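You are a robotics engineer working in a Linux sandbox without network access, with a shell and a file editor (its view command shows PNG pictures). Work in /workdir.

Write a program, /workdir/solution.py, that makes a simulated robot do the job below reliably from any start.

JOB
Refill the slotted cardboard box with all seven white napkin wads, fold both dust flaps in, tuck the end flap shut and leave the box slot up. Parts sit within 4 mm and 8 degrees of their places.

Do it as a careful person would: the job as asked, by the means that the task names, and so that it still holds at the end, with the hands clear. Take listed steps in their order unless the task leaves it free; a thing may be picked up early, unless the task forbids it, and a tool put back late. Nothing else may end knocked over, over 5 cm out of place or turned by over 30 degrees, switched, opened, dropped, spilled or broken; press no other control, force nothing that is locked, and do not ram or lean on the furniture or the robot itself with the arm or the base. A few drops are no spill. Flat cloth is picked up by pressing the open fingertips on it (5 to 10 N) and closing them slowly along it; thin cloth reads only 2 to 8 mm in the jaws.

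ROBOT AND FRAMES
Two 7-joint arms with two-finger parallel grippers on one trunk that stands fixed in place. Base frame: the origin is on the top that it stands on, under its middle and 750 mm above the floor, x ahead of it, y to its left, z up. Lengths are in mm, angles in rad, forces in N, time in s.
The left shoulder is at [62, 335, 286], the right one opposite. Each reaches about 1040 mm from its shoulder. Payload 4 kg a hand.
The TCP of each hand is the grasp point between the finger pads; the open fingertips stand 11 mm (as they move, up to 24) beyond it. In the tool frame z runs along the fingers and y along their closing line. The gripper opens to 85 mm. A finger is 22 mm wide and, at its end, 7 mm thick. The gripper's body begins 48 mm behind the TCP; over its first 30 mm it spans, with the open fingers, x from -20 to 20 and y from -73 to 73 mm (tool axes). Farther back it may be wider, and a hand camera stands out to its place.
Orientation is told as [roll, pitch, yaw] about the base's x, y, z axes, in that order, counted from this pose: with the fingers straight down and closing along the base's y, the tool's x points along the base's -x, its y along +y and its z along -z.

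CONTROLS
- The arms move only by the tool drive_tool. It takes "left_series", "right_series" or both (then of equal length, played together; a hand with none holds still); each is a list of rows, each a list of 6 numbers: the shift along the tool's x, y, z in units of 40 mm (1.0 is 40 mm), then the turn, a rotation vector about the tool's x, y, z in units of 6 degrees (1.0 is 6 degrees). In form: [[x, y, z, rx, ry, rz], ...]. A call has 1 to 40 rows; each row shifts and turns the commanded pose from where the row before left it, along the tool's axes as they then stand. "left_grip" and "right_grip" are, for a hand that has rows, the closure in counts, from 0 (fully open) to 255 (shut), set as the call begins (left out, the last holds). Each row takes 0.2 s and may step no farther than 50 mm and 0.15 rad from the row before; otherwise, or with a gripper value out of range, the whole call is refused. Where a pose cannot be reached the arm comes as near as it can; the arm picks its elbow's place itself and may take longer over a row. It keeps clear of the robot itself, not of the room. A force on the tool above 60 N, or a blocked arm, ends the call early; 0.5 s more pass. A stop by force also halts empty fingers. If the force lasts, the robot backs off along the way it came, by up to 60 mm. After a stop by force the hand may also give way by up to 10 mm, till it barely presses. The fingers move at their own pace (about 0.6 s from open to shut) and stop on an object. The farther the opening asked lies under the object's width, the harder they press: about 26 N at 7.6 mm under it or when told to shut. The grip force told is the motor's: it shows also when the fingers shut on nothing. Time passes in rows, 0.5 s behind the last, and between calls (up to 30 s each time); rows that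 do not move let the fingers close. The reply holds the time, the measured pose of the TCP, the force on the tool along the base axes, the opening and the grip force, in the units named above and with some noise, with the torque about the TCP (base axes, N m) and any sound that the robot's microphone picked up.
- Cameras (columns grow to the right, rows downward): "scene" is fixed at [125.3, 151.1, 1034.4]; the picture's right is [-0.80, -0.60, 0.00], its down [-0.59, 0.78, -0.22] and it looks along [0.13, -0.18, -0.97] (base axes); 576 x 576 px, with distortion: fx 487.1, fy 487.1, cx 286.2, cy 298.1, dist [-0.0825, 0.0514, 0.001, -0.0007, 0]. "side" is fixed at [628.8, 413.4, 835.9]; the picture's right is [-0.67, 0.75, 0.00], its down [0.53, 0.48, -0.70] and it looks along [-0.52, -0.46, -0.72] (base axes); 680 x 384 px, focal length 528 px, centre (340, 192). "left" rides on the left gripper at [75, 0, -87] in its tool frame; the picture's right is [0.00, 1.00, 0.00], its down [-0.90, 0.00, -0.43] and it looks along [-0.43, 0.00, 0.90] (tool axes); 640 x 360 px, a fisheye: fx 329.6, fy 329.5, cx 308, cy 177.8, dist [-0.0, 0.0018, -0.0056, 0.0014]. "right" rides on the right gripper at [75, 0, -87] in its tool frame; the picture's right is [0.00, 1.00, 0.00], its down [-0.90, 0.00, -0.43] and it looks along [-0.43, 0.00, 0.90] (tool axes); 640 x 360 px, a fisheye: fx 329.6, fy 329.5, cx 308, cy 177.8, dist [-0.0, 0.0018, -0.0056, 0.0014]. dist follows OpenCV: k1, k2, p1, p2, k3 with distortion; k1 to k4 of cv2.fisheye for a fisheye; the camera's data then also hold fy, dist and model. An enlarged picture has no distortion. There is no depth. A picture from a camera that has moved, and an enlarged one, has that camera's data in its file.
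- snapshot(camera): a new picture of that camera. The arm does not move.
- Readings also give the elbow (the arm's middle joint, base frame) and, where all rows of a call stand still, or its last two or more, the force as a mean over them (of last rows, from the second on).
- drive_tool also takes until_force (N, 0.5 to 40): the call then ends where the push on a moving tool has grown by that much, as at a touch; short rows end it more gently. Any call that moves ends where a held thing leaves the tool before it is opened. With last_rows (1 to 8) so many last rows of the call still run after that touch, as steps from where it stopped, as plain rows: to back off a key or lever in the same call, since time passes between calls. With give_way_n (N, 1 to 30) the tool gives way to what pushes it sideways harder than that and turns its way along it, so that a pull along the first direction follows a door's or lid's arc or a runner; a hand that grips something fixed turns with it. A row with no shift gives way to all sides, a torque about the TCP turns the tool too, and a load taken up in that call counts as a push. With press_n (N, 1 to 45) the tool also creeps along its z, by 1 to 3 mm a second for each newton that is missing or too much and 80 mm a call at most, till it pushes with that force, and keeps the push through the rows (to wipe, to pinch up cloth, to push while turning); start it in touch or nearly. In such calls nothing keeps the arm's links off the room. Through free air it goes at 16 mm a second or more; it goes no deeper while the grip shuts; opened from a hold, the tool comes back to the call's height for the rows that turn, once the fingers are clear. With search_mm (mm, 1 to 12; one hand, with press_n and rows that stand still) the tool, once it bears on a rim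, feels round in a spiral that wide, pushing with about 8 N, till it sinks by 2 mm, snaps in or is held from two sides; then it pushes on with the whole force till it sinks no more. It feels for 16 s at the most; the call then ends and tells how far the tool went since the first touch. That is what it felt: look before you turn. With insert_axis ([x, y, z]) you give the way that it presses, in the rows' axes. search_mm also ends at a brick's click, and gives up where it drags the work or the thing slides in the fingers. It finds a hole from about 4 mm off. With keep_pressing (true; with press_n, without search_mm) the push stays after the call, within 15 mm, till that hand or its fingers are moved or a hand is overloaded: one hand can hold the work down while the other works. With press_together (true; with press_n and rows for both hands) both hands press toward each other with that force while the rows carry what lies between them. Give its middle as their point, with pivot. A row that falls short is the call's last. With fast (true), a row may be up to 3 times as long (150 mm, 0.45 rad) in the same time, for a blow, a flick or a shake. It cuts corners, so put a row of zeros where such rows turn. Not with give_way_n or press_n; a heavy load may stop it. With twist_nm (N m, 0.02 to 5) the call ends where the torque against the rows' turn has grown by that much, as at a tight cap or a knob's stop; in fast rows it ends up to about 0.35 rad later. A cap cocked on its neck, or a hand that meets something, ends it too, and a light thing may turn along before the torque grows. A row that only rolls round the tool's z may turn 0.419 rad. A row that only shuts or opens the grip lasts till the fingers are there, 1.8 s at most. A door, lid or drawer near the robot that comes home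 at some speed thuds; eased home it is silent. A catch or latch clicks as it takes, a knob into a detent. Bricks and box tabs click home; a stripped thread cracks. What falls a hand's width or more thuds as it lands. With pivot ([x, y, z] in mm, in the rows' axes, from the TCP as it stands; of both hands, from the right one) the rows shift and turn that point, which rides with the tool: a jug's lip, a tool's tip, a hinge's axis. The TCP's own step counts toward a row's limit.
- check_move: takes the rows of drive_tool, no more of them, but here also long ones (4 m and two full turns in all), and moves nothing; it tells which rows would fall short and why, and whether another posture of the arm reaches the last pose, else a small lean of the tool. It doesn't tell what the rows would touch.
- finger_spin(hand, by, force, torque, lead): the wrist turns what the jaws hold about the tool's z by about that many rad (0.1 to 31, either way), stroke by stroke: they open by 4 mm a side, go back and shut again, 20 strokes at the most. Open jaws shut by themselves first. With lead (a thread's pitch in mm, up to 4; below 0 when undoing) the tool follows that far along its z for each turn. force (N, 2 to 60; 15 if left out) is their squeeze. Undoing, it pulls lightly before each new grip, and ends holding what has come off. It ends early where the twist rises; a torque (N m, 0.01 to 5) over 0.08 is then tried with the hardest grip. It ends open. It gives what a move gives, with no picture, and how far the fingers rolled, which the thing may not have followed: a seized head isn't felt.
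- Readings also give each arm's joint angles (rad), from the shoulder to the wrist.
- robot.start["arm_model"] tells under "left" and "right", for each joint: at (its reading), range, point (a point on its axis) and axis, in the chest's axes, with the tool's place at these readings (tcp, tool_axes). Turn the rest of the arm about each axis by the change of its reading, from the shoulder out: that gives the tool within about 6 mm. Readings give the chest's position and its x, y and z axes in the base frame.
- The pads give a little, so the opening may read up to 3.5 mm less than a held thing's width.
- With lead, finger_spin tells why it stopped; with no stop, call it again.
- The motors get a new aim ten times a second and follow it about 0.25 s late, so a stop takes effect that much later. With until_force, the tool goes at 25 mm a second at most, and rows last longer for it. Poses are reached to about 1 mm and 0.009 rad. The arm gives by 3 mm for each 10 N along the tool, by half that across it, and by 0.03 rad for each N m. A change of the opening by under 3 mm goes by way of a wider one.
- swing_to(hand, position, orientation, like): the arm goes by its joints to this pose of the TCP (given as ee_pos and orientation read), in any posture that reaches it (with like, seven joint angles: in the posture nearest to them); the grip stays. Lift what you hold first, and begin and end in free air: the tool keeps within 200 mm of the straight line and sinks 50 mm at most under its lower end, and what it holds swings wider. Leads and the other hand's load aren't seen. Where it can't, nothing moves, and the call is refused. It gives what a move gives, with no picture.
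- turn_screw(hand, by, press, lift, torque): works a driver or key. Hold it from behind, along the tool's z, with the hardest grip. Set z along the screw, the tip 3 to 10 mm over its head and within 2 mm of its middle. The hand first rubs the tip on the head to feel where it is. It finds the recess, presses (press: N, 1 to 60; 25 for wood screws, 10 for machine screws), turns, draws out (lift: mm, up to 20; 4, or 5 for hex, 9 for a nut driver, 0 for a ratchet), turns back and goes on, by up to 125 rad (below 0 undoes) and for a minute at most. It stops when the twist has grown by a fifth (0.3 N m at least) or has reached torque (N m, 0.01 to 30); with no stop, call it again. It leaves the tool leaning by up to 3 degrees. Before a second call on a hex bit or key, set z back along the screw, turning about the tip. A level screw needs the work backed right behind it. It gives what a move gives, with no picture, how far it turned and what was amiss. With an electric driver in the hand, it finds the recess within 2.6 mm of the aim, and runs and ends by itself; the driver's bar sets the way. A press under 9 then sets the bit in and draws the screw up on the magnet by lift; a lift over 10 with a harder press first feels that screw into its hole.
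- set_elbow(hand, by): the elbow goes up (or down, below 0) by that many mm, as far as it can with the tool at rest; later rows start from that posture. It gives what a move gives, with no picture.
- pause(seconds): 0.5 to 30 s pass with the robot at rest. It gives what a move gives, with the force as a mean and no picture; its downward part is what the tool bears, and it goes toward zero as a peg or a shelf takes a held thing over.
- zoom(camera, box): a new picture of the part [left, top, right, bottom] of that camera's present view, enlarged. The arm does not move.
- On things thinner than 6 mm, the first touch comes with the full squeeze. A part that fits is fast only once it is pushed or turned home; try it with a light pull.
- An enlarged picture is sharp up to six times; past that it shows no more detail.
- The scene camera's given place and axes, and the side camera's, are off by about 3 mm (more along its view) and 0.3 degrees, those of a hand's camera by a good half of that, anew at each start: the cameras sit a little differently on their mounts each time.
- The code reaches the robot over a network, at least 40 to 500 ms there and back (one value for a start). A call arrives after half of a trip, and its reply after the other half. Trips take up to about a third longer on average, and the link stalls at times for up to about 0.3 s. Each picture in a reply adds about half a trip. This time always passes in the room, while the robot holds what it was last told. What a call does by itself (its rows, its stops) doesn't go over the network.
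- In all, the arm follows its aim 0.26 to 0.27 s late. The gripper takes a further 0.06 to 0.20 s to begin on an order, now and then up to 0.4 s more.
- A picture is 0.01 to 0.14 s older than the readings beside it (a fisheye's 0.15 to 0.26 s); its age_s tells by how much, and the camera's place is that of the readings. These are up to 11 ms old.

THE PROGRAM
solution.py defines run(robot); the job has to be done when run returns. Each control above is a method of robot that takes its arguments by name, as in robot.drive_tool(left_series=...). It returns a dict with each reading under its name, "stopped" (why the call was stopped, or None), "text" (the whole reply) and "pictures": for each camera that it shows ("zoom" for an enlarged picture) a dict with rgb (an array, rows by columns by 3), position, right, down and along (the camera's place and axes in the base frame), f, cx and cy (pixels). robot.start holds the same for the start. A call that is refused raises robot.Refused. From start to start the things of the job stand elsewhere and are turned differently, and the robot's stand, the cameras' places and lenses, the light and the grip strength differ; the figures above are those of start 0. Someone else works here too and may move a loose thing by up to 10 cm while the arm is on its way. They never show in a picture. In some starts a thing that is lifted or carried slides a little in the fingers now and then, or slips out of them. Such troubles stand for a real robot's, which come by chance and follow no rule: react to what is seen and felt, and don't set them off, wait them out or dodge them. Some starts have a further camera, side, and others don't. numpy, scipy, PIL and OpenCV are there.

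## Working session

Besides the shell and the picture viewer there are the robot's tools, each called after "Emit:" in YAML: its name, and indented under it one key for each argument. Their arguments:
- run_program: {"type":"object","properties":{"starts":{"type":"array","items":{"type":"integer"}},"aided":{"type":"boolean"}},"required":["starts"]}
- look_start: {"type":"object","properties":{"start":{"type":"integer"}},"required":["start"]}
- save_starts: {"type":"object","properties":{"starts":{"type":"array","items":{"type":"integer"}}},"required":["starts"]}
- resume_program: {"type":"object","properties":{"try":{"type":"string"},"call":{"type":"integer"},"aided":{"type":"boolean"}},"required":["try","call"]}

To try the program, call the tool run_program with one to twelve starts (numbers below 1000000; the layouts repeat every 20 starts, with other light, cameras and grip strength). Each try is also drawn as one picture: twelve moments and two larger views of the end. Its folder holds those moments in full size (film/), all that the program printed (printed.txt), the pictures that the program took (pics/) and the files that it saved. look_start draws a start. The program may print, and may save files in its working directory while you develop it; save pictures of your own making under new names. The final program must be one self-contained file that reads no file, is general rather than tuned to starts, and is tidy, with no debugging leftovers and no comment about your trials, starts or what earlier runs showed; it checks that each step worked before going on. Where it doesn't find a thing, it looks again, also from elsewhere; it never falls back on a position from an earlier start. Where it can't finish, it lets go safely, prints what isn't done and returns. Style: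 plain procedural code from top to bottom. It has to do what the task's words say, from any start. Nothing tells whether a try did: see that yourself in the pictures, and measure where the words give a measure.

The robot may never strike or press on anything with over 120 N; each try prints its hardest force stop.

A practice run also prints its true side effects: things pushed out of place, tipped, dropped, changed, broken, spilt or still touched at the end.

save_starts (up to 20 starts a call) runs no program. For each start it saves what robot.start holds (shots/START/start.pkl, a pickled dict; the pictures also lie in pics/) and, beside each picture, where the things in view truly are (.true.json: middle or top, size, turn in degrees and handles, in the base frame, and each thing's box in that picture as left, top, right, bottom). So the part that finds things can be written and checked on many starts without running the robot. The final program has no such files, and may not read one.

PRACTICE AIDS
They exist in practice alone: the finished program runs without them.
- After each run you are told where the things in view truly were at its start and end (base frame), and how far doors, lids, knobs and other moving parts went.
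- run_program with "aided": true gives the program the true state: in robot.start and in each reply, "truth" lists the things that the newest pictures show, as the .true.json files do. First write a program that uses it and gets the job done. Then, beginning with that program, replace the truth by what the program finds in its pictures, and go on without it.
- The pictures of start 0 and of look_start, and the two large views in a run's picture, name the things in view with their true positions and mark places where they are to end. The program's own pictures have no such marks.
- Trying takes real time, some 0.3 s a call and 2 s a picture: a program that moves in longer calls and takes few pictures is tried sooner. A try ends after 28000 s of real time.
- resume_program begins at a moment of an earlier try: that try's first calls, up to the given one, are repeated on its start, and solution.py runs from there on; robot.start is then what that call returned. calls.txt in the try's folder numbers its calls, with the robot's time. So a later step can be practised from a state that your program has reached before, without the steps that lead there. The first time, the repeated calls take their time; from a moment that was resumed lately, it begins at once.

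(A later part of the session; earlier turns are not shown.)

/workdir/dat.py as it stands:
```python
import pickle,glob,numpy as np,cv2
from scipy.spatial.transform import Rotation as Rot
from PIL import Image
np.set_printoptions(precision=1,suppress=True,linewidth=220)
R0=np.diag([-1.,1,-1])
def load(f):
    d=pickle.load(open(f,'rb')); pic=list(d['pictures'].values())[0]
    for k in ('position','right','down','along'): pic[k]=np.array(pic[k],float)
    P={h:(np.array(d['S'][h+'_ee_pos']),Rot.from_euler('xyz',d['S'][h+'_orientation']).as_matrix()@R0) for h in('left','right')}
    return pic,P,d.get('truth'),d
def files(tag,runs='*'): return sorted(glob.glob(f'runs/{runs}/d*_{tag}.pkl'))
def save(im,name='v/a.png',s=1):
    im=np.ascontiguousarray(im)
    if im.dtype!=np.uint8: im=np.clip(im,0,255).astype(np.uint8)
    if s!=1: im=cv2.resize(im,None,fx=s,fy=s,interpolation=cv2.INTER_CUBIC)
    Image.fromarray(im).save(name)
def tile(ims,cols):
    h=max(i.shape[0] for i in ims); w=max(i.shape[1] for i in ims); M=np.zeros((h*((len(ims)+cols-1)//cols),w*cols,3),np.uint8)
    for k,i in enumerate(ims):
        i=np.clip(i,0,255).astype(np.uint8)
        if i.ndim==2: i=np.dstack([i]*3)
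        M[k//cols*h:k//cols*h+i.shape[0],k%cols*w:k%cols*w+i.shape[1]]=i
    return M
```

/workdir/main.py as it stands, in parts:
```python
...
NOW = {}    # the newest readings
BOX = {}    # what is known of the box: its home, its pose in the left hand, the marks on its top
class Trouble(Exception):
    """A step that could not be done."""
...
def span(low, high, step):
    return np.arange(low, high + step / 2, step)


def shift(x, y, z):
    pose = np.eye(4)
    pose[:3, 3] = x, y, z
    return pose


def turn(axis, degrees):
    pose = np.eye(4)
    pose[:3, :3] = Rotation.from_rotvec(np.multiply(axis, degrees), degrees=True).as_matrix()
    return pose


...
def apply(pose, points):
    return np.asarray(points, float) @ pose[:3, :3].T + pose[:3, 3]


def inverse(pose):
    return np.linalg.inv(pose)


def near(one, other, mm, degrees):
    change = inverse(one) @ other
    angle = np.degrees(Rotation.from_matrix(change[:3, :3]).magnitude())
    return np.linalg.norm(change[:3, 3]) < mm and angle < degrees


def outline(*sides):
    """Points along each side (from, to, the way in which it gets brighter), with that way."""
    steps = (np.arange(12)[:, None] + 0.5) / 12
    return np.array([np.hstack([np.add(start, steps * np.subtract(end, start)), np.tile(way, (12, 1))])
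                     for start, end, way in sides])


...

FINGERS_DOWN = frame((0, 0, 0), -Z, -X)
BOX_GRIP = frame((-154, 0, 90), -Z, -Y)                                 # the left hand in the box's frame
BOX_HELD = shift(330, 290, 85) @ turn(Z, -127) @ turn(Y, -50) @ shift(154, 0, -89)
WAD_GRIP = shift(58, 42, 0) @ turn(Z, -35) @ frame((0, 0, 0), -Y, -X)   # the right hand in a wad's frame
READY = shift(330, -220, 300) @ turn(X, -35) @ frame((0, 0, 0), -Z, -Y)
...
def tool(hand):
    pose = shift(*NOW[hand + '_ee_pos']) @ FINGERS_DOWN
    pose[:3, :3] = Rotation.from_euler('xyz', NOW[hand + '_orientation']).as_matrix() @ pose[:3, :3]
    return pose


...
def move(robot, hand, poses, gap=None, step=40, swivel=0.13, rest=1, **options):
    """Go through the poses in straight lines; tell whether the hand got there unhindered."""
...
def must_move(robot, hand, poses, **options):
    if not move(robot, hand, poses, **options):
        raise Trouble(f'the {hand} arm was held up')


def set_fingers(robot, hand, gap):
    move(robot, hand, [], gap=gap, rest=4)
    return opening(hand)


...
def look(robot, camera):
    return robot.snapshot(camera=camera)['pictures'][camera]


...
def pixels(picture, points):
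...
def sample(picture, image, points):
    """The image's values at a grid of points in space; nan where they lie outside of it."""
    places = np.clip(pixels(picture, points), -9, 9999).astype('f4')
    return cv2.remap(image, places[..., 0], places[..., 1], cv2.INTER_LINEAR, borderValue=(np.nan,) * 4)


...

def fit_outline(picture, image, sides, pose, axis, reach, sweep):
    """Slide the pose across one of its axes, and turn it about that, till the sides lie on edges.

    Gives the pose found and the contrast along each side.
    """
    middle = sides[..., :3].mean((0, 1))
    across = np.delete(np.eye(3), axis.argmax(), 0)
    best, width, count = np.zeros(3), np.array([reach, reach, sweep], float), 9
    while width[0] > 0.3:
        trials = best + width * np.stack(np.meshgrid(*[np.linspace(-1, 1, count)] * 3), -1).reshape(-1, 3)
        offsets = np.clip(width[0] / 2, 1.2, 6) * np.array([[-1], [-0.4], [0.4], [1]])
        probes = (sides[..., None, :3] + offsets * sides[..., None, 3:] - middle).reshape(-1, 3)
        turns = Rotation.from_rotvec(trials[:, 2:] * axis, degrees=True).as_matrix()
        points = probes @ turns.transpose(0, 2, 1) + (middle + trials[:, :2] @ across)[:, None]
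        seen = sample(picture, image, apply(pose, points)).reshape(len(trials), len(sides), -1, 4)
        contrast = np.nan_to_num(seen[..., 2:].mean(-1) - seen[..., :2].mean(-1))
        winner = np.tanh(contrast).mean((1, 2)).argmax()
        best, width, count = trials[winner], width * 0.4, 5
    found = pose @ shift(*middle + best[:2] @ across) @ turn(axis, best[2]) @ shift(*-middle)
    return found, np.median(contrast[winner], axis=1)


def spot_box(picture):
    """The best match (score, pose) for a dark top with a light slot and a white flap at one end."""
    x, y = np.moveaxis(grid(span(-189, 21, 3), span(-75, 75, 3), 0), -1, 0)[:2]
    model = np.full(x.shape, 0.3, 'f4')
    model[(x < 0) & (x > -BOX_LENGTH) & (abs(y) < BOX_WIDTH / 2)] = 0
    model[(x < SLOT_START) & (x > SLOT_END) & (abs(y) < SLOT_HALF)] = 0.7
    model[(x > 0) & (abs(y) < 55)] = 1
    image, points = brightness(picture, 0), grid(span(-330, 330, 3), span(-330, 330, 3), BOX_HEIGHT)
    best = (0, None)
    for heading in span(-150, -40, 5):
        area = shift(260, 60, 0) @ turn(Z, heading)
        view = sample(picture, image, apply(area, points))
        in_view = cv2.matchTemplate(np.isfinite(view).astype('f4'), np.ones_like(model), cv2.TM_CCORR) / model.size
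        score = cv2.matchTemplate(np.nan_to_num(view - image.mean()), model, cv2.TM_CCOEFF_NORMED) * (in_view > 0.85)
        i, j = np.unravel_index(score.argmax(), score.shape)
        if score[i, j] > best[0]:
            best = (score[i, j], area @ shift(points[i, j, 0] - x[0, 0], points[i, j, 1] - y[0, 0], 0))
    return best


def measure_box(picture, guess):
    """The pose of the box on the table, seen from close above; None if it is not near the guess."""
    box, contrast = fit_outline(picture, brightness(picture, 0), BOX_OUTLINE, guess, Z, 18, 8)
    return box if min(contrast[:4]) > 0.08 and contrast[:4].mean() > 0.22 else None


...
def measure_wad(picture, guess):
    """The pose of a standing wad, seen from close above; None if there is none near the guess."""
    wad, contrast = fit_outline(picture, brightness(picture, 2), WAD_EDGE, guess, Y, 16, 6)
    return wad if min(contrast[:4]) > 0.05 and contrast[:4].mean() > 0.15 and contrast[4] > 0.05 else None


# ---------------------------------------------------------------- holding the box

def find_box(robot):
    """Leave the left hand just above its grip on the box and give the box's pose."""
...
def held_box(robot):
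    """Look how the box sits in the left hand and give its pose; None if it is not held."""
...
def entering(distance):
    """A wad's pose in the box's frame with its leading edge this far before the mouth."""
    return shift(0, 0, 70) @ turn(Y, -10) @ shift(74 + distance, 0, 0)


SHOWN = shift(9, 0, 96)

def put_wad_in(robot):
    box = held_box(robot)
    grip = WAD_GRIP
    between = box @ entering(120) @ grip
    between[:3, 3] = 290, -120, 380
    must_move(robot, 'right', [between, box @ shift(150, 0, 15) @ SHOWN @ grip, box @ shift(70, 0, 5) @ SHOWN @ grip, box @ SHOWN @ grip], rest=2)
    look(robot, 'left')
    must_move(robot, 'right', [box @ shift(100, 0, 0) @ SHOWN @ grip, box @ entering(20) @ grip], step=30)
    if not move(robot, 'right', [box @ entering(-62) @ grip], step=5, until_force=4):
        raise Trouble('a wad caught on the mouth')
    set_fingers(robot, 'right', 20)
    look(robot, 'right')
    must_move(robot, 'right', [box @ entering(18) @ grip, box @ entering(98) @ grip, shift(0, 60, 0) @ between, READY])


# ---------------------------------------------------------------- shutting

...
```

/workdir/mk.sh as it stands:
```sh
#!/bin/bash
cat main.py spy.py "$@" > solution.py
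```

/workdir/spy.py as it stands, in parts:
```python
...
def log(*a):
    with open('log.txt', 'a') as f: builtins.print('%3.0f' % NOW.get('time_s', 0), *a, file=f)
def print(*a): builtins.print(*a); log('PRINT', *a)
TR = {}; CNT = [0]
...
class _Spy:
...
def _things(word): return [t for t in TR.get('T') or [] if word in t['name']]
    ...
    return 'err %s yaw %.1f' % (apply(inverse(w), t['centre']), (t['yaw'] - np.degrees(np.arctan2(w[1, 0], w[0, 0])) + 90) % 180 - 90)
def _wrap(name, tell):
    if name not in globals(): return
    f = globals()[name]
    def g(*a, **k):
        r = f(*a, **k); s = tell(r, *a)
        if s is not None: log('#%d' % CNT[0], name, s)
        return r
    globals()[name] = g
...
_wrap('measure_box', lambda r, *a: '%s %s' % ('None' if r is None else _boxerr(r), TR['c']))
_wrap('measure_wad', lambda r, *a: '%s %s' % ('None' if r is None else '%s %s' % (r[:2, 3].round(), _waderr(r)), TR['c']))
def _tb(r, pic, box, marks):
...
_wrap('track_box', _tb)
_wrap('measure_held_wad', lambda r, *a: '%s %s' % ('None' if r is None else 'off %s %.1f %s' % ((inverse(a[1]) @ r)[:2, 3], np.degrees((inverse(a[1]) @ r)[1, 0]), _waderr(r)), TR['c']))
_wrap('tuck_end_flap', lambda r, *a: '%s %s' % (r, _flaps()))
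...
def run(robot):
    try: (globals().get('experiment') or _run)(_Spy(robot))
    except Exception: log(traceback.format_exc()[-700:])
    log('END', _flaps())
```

View /workdir/v/a.png

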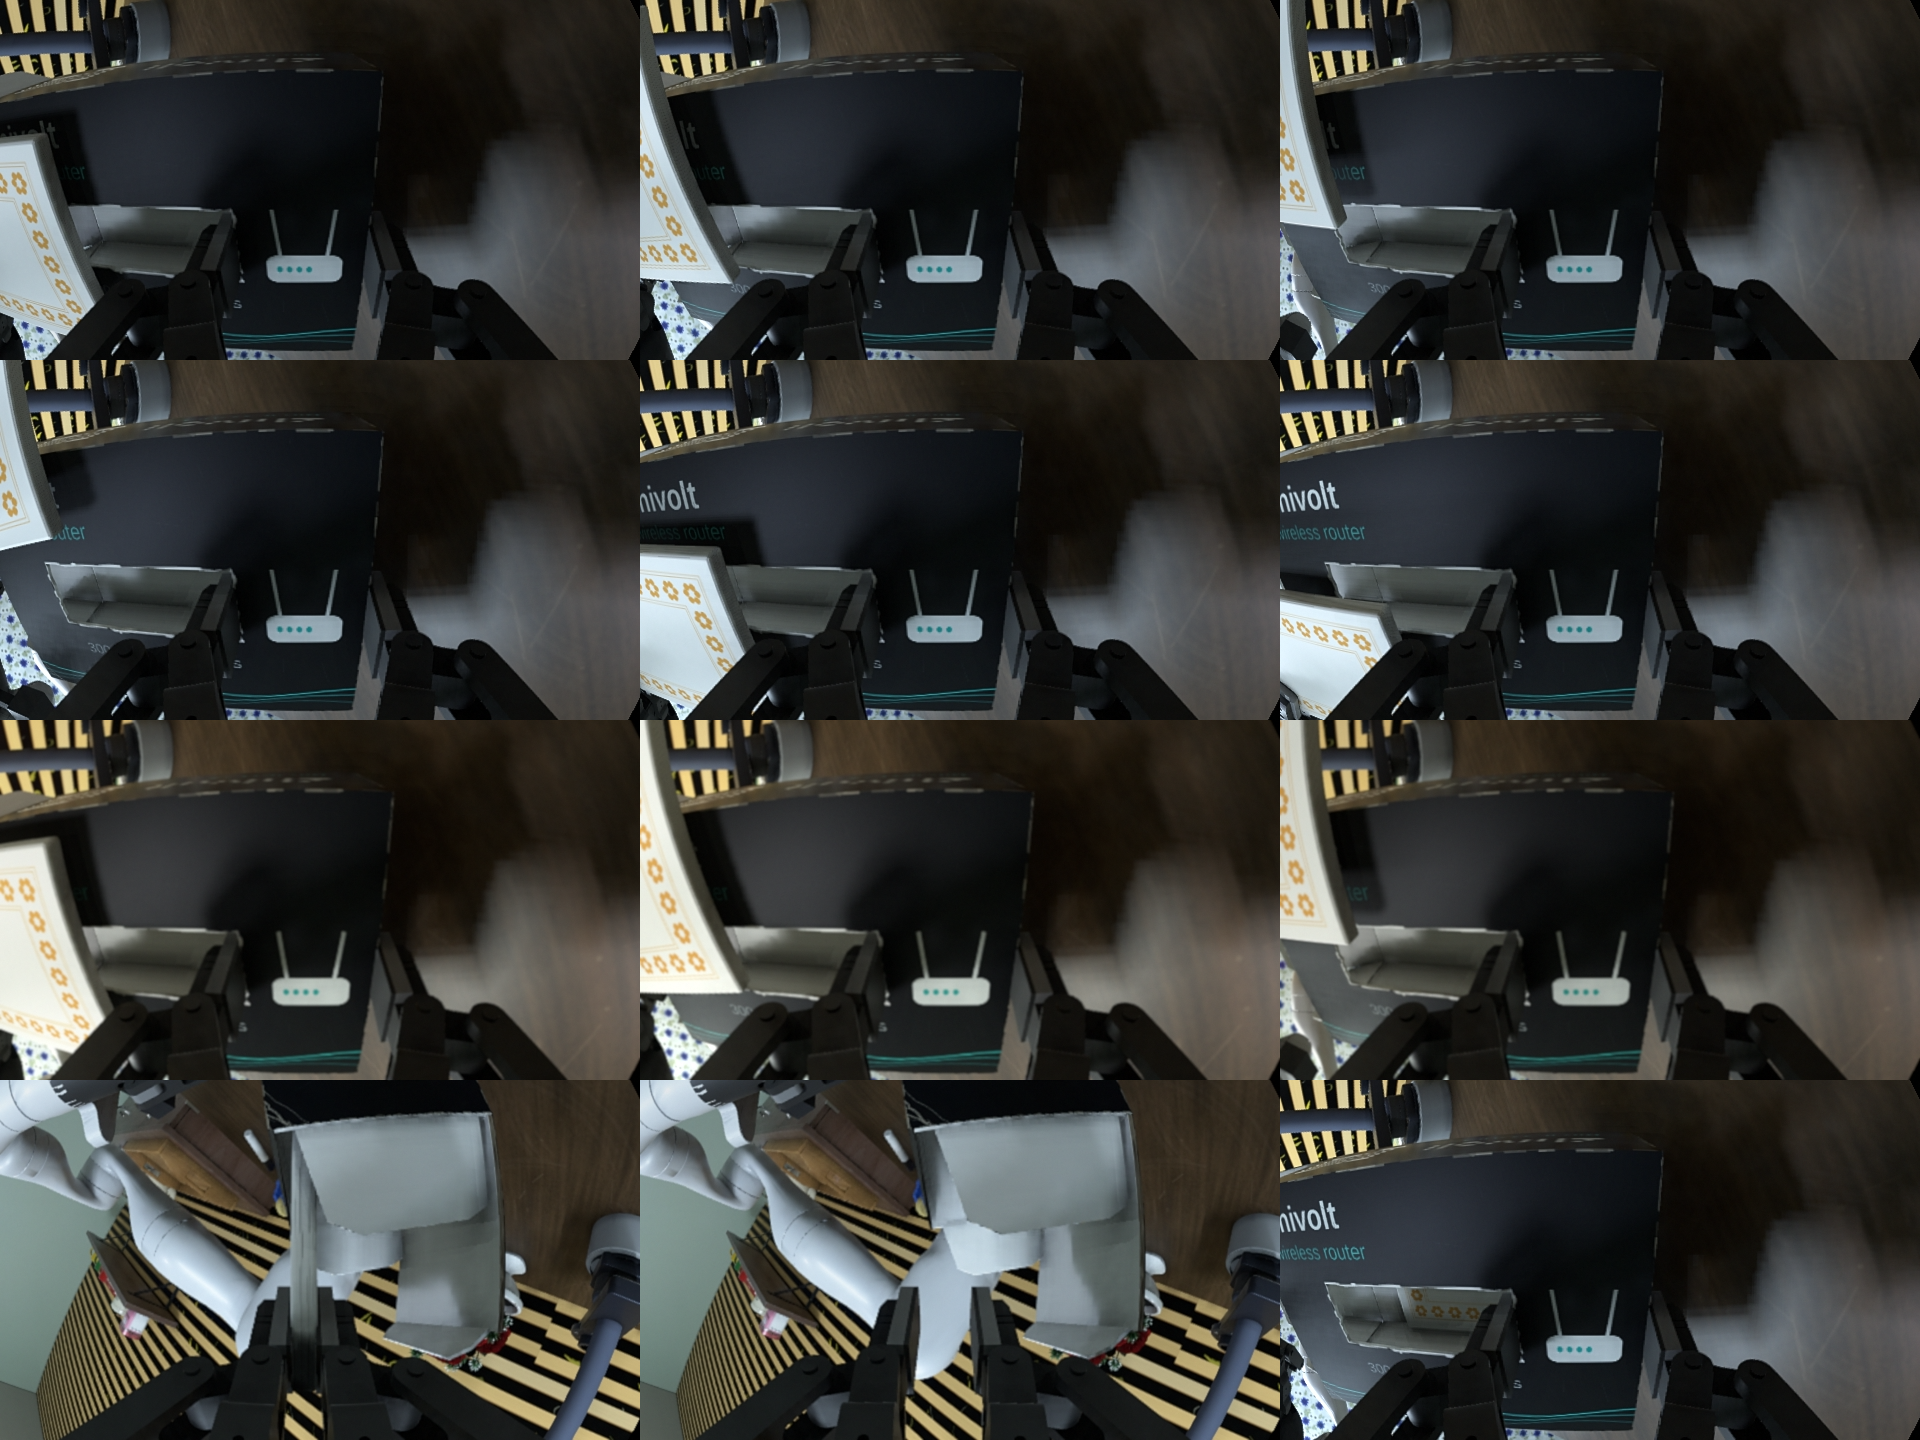

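```bash
cd /workdir && python3 - <<'EOF'
s=open('main.py').read()
s=s.replace('''
FINGERS_DOWN =''','''WAD_FACE = outline(*[((-74, -50, z), (-74, 0, z), X) for z in (4, -4)], *[((-74, 0, z), (-74, 50, z), X) for z in (4, -4)],
                   ((-72, -53, 4), (-35, -53, 4), Y), ((-72, 53, 4), (-35, 53, 4), -Y))

FINGERS_DOWN =''',1)
s=s.replace('''

# ---------------------------------------------------------------- holding the box''','''

def measure_held_wad(picture, guess):
    """The pose of the wad that is held over the box's top, from its leading edge and a side; None if unseen."""
    image = cv2.GaussianBlur(picture['rgb'][..., 0].astype('f4'), (0, 0), 0.6) / 120
    wad, contrast = fit_outline(picture, image, WAD_FACE, guess, Z, 44, 22, 15)
    return wad if max(contrast[0], contrast[2]) > 0.3 and max(contrast[4:]) > 0.3 else None


# ---------------------------------------------------------------- holding the box''',1)
s=s.replace("axis, reach, sweep):","axis, reach, sweep, count=9):").replace("best, width, count = np.zeros(3), np.array([reach, reach, sweep], float), 9","best, width = np.zeros(3), np.array([reach, reach, sweep], float)")
s=s.replace("best, width, count = trials[winner], width * 0.4, 5","best, width, count = trials[winner], width * min(0.5, 3.2 / (count - 1)), 5")
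open('main.py','w').write(s)
EOF
cat > t6.py <<'EOF'
from dat import load,files,save,tile,glob,np
import main,time
from main import *
def prep(f):
    pic,P,T,d=load(f); NOW.update(d['S']); BOX.update(d.get('BOX',{})); return pic,T
def waderr(w,T):
    t=min([t for t in T if 'wad' in t['name']],key=lambda t:np.linalg.norm(t['centre']-w[:3,3])); return apply(inverse(w),t['centre'])
if __name__=='__main__':
  for s in (0,3):
    for f in sorted(glob.glob('runs/016_start%d/d*_experiment_left.pkl'%s))[:6]:
        pic,T=prep(f); box=tool('left')@BOX['in hand']; t=time.time()
        kin=tool('right')@inverse(WAD_GRIP)
        image = cv2.GaussianBlur(pic['rgb'][..., 0].astype('f4'), (0, 0), 0.6) / 120
        for g in (box@SHOWN,kin):
            w,c=fit_outline(pic,image,WAD_FACE,g,Z,44,22,15); D=inverse(kin)@w
            print(f[-28:-20],'shown',(inverse(box@SHOWN)@kin)[:2,3],'vs kin',D[:3,3],'%.1f'%np.degrees(D[1,0]),'truth',waderr(w,T),c*10,'%.2f'%(time.time()-t))
EOF
python3 t6.py
```

```text
rt0/d025 shown [-0.8 -0.1] vs kin [ 5.5 -9.1  1.6] -8.9 truth [-8.9  7.7 -0.6] [ 0.2  0.4  0.   1.7  1.1 -0. ] 0.16
rt0/d025 shown [-0.8 -0.1] vs kin [  7.1 -10.7   0. ] -9.4 truth [-10.8   9.    0.9] [ 0.6  0.5  0.1  2.7  1.9 -0. ] 0.24
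rt0/d027 shown [ -1.4 -36.3] vs kin [ 4.2  0.4 -1.4] -0.7 truth [-5.9 -0.6  1.3] [5.8 2.1 5.1 0.3 0.  9.9] 0.09
rt0/d027 shown [ -1.4 -36.3] vs kin [ 1.9 -0.5  0. ] -0.2 truth [-3.7  0.3 -0.2] [ 6.1  0.9  5.3  0.4  0.  10.2] 0.19
rt0/d029 shown [ -0.3 -72.1] vs kin [-1.5 55.9  0.3] 6.4 truth [ -6.3 -55.2   0.5] [3.9 0.5 0.4 0.1 0.  0.1] 0.09
rt0/d029 shown [ -0.3 -72.1] vs kin [ 0.1 -0.3  0. ] -1.1 truth [-1.8  0.7  0.6] [2.5 0.  4.9 0.7 0.  9.5] 0.18
rt0/d031 shown [ -0.7 -80.9] vs kin [49.8 69.1  0.4] -7.0 truth [-42.5 -74.7  -0.1] [0.  0.  5.2 0.1 0.  1.9] 0.08
rt0/d031 shown [ -0.7 -80.9] vs kin [ 1.9  1.7 -0. ] 1.4 truth [-3.3 -1.5 -0.1] [ 0.   0.   5.1  1.3  0.  12.3] 0.16
rt0/d033 shown [-12.1  18.7] vs kin [ 13.1 -21.3  -0.1] -18.8 truth [-21.3  14.7   0.2] [0.1 0.2 0.1 0.1 2.3 0. ] 0.08
rt0/d033 shown [-12.1  18.7] vs kin [ 10.7 -21.7   0. ] -21.0 truth [-19.8  15.    0.2] [0.5 0.4 0.1 0.1 2.4 0. ] 0.16
rt0/d035 shown [-15.   43.4] vs kin [ 20.3 -33.3   1.3] -25.7 truth [-34.6  19.5  -1.1] [0.1 0.1 0.  0.  0.3 0. ] 0.08
rt0/d035 shown [-15.   43.4] vs kin [ 16.7 -34.7   0. ] -27.5 truth [-32.9  21.1   0.2] [ 0.   0.1  0.  -0.   0.7  0. ] 0.16
rt3/d023 shown [-1.2 -1.6] vs kin [ -0.2 -11.2   1.7] -7.6 truth [-7.2  8.1 -1.5] [1.9 0.5 0.  3.1 6.8 0.1] 0.09
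rt3/d023 shown [-1.2 -1.6] vs kin [-3.  -4.8 -0. ] -1.4 truth [-3.3  2.6  0.2] [6.7 2.4 3.1 0.3 7.4 0.1] 0.17
rt3/d025 shown [  0.2 -35.5] vs kin [-4.5 -2.   0.9] 0.4 truth [-1.3  0.4 -0.8] [ 6.9  2.4  6.6  2.6  0.  10.2] 0.09
rt3/d025 shown [  0.2 -35.5] vs kin [-3.1 -1.   0. ] 0.5 truth [-2.7 -0.6  0.1] [ 6.9  3.5  6.5  2.6  0.  10.1] 0.16
rt3/d027 shown [ -0.5 -70.4] vs kin [-2.4 25.2  0. ] -4.5 truth [ -1.8 -27.9  -0.3] [ 4.8  1.8  1.3  0.2  0.  -0. ] 0.09
rt3/d027 shown [ -0.5 -70.4] vs kin [-4.1 -3.2  0. ] -1.5 truth [-2.3  0.6 -0.3] [1.3 0.  6.1 1.2 0.  9.8] 0.17
rt3/d029 shown [  1.1 -79.6] vs kin [50.6 72.5 -1.3] -7.2 truth [-46.8 -81.    0.9] [ 0.  -0.   5.2  0.1  0.   1.4] 0.09
rt3/d029 shown [  1.1 -79.6] vs kin [-4.9 -3.1  0. ] -0.5 truth [-1.1  1.2  0.1] [ 0.   0.   6.   0.6  0.  13.6] 0.17
rt3/d031 shown [-13.4  19.5] vs kin [ 3.2 -0.9  0.9] 0.6 truth [-9.7 -1.2 -0.6] [-0.2  7.4  0.2  0.1  7.5  0. ] 0.08
rt3/d031 shown [-13.4  19.5] vs kin [ 6.4 -5.1  0. ] -4.2 truth [-13.1   1.9   0.3] [0.  6.8 0.1 0.4 6.1 0. ] 0.16
rt3/d033 shown [-16.5  45.2] vs kin [ -1.  -82.3  -0.4] -7.2 truth [-15.8  78.6   0.2] [-0.  -0.1  0.1  0.9  2.5  0. ] 0.09
rt3/d033 shown [-16.5  45.2] vs kin [ 5.  -1.7  0. ] -1.5 truth [-11.7  -0.9  -0.4] [0.1 0.7 0.  0.  7.5 0. ] 0.18
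```

```bash
cd /workdir && python3 -c "
from t6 import *
ims=[]
for s in (0,3):
  for f in sorted(glob.glob('runs/016_start%d/d*_experiment_left.pkl'%s))[:5:2]:
    pic,T=prep(f); kin=tool('right')@inverse(WAD_GRIP); print(waderr(kin,T))
    im=cv2.resize((255*(pic['rgb']/255)**.7).astype('u1')[:,:200],None,fx=2.5,fy=2.5)
    for q in pixels(pic,apply(kin,WAD_FACE[...,:3].reshape(-1,3))): cv2.circle(im,tuple(((q+.5)*2.5).astype(int)),2,(255,0,0),-1)
    ims.append(im)
save(tile(ims,3))
"
```

```text
[-2.1 -0.1  0.9]
[-1.6  0.4  0.6]
[-2.2 -0.4  0.2]
[-6.3 -2.2  0.2]
[-6.4 -2.5 -0.3]
[-6.5 -2.2  0.3]
```

View /workdir/v/a.png

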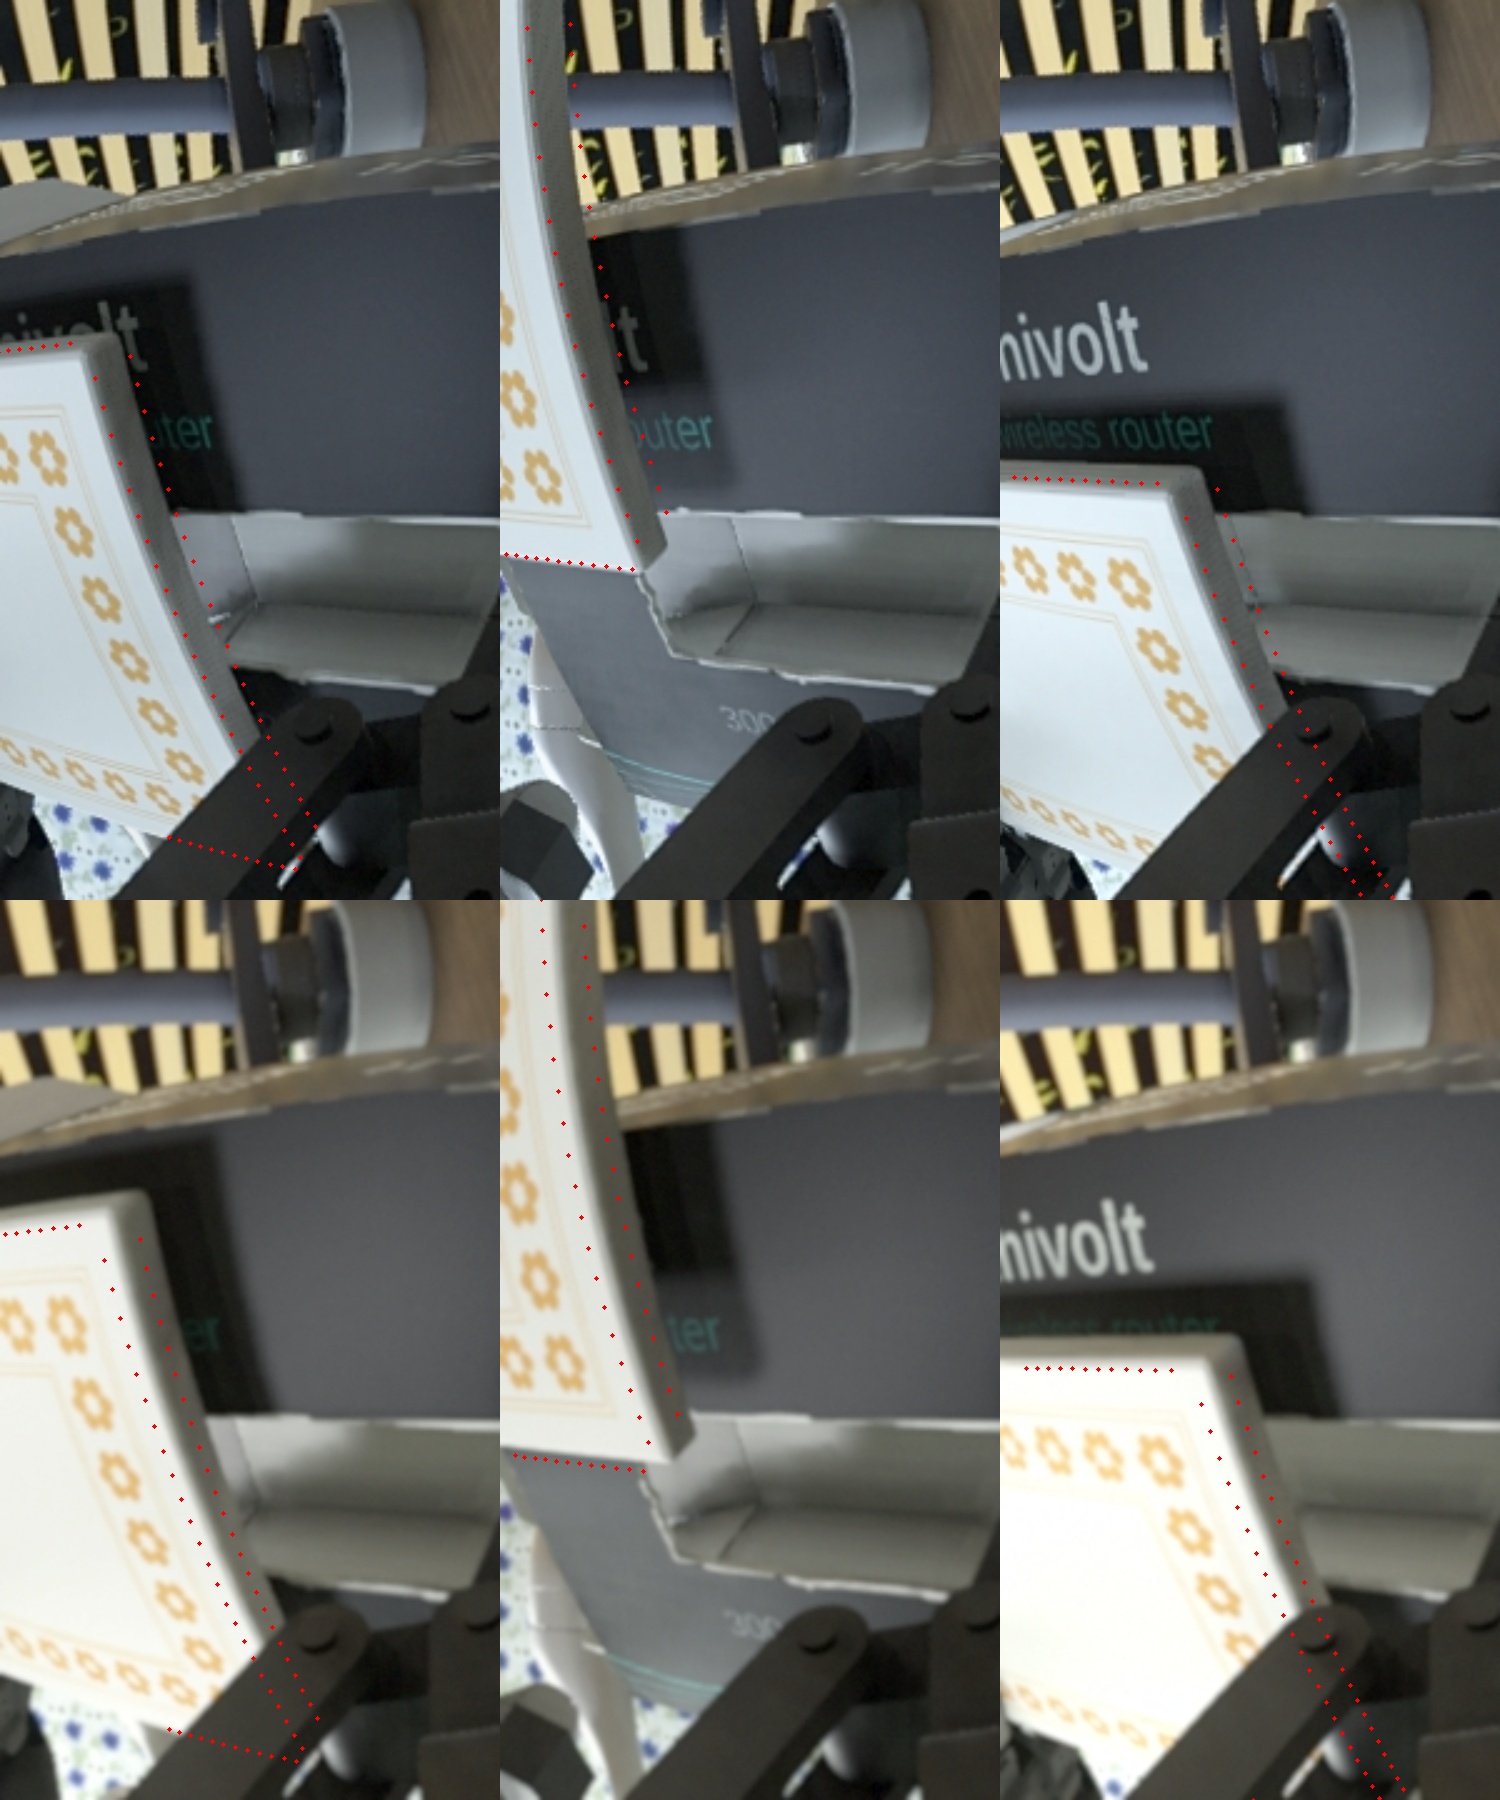

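```bash
cd /workdir && python3 - <<'EOF'
s=open('main.py').read()
a=s.index('def fit_outline'); b=s.index('def spot_box')
s=s[:a]+'''def fit_outline(picture, image, sides, pose, axis, reach, sweep):
    """Slide the pose across one of its axes, and turn it about that, till the sides lie on edges.

    Gives the pose found and the contrast along each side.
    """
    middle = sides[..., :3].mean((0, 1))
    across = np.delete(np.eye(3), axis.argmax(), 0)
    cube = np.stack(np.meshgrid(*[[-1, 0, 1]] * 3), -1).reshape(-1, 3)
    trials = np.stack(np.meshgrid(span(-reach, reach, 4), span(-reach, reach, 4), span(-sweep, sweep, 4)), -1).reshape(-1, 3)
    for spacing in (4, 2, 1, 0.5, 0.25):
        offsets = max(1.25 * spacing, 1.5) * np.array([[-1], [-0.4], [0.4], [1]])
        probes = (sides[..., None, :3] + offsets * sides[..., None, 3:] - middle).reshape(-1, 3)
        turns = Rotation.from_rotvec(trials[:, 2:] * axis, degrees=True).as_matrix()
        points = probes @ turns.transpose(0, 2, 1) + (middle + trials[:, :2] @ across)[:, None]
        seen = sample(picture, image, apply(pose, points)).reshape(len(trials), len(sides), -1, 4)
        contrast = np.nan_to_num(seen[..., 2:].mean(-1) - seen[..., :2].mean(-1))
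        ranking = np.argsort(-np.tanh(contrast).mean((1, 2)))
        best = trials[ranking[0]]
        trials = np.unique((trials[ranking[:25], None] + cube * spacing / 2).reshape(-1, 3), axis=0)
    found = pose @ shift(*middle + best[:2] @ across) @ turn(axis, best[2]) @ shift(*-middle)
    return found, np.median(contrast[ranking[0]], axis=1)


'''+s[b:]
a=s.index('WAD_FACE ='); b=s.index('FINGERS_DOWN =')
s=s[:a]+'''WAD_FACE = outline(((-73, -50, 4), (-73, 0, 4), X), ((-73, 0, 4), (-73, 50, 4), X),
                   ((-70, -52.5, 4), (-40, -52.5, 4), Y), ((-70, 52.5, 4), (-40, 52.5, 4), -Y))

'''+s[b:]
s=s.replace("Z, 44, 22, 15)","Z, 44, 20)").replace("max(contrast[0], contrast[2]) > 0.3 and max(contrast[4:]) > 0.3","max(contrast[:2]) > 0.3 and max(contrast[2:]) > 0.3").replace("guess, Z, 18, 8)","guess, Z, 20, 8)").replace("guess, Y, 16, 6)","guess, Y, 16, 8)")
open('main.py','w').write(s)
EOF
sed -i 's/Z,44,22,15/Z,44,20/; s/for g in (box@SHOWN,kin)/for g in (box@SHOWN,)/' t6.py; python3 t6.py
```

```text
rt0/d025 shown [-0.8 -0.1] vs kin [-1.2  0.   1.6] -0.5 truth [-0.9 -0.1 -0.6] [6.5 3.  6.6 0. ] 0.21
rt0/d027 shown [ -1.4 -36.3] vs kin [ 3.   1.6 -1.4] 0.0 truth [-4.7 -1.7  1.3] [ 7.1  6.4  0.  10.4] 0.10
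rt0/d029 shown [ -0.3 -72.1] vs kin [ 0.6 24.8  0.2] -0.5 truth [ -2.  -24.4   0.5] [6.4 6.1 0.  0.1] 0.09
rt0/d031 shown [ -0.7 -80.9] vs kin [48.5 69.   0.4] -7.1 truth [-41.  -74.6  -0.1] [0.  6.2 0.  5.4] 0.09
rt0/d033 shown [-12.1  18.7] vs kin [ 2.8 -0.2 -0. ] -1.8 truth [-5.  -0.4  0.2] [7.6 0.  6.9 0. ] 0.09
rt0/d035 shown [-15.   43.4] vs kin [0.7 0.  1.3] -0.2 truth [-2.7 -0.5 -1.1] [2.8 0.  7.3 0. ] 0.09
rt3/d023 shown [-1.2 -1.6] vs kin [-5.6 -5.5  1.7] -1.1 truth [-0.7  3.4 -1.5] [8.3 3.9 8.7 0. ] 0.09
rt3/d025 shown [  0.2 -35.5] vs kin [-5.1 -1.5  0.9] -0.2 truth [-0.7 -0.2 -0.8] [8.3 7.6 0.  8.6] 0.09
rt3/d027 shown [ -0.5 -70.4] vs kin [-4.2 23.2  0. ] 0.5 truth [ -2.4 -25.7  -0.3] [ 7.2  7.   0.  -0. ] 0.09
rt3/d029 shown [  1.1 -79.6] vs kin [50.1 73.9 -1.3] -6.4 truth [-47.3 -81.6   0.9] [0.  5.7 0.  2.9] 0.08
rt3/d031 shown [-13.4  19.5] vs kin [-4.6 -2.3  0.9] -0.3 truth [-1.9  0.  -0.6] [9.4 0.  8.6 0. ] 0.08
rt3/d033 shown [-16.5  45.2] vs kin [-3.7 -0.5 -0.6] 0.1 truth [-3.  -1.9  0.2] [0.4 0.  8.7 0. ] 0.09
```

```bash
cd /workdir && python3 - <<'EOF'
s=open('main.py').read()
a=s.index('def put_wad_in'); b=s.index('# ---------------------------------------------------------------- shutting')
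s=s[:a]+'''def check_grip(robot, box, grip):
    """Hold the wad over the box's top, where the left camera sees it; give the hand's pose on the wad."""
    must_move(robot, 'right', [box @ shift(70, 0, 5) @ SHOWN @ grip], rest=0)
    for _ in range(4):
        must_move(robot, 'right', [box @ SHOWN @ grip], rest=2)
        guess = tool('right') @ inverse(grip)
        wad = measure_held_wad(look(robot, 'left'), guess)
        if wad is not None:
            grip = inverse(wad) @ tool('right')
            if near(wad, guess, 8, 3):
                return grip
    raise Trouble('the wad in the hand was not seen')


def put_wad_in(robot):
    box = held_box(robot)
    grip = WAD_GRIP
    between = box @ entering(120) @ grip
    between[:3, 3] = 290, -120, 380
    must_move(robot, 'right', [between, box @ shift(150, 0, 15) @ SHOWN @ grip], rest=0)
    for _ in range(3):
        grip = check_grip(robot, box, grip)
        must_move(robot, 'right', [box @ shift(100, 0, 0) @ SHOWN @ grip, box @ entering(20) @ grip], step=30)
        if move(robot, 'right', [box @ entering(-62) @ grip], step=5, until_force=4):
            break
        must_move(robot, 'right', [box @ entering(45) @ grip], step=10)
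        box = held_box(robot)
    else:
        raise Trouble('a wad caught on the mouth')
    set_fingers(robot, 'right', 20)
    look(robot, 'right')
    must_move(robot, 'right', [box @ entering(18) @ grip, box @ entering(98) @ grip, shift(0, 60, 0) @ between, READY])


'''+s[b:]
open('main.py','w').write(s)
s=open('spy.py').read()
s=s.replace("    except Exception: log(traceback.format_exc()[-700:])\n","""    except Exception:
        log(traceback.format_exc()[-500:]); r = _Spy(robot); r.pause(seconds=2)
        for c in ('left', 'right', 'scene'): r.snapshot(camera=c)
        log([(t['centre'], t['yaw'], t['tilt']) for t in _things('wad') + _things('slotted')])
""")
s=s.replace("_wrap('measure_wad', lambda r, *a: '%s %s' %","_wrap('measure_wad', lambda r, *a: None if r is not None and near(r, a[1], 12, 3) and min(TR['c'][:5]) > 1.5 and np.abs(_wv(r)).max() < 2.5 else '%s %s' %")
s=s.replace("def _wrap(","def _wv(w):\n    ts = _things('wad')\n    return apply(inverse(w), min(ts, key=lambda t: np.linalg.norm(t['centre'] - w[:3, 3]))['centre']) if ts else np.zeros(3)\ndef _wrap(")
s=s.replace("_wrap('measure_held_wad', lambda r, *a: '%s %s' %","_wrap('measure_held_wad', lambda r, *a: None if r is not None and near(r, a[1], 4, 1.6) and abs(_wv(r)[1]) < 2.5 else '%s %s' %")
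open('spy.py','w').write(s)
EOF
./mk.sh
```

```text
(no output)
```

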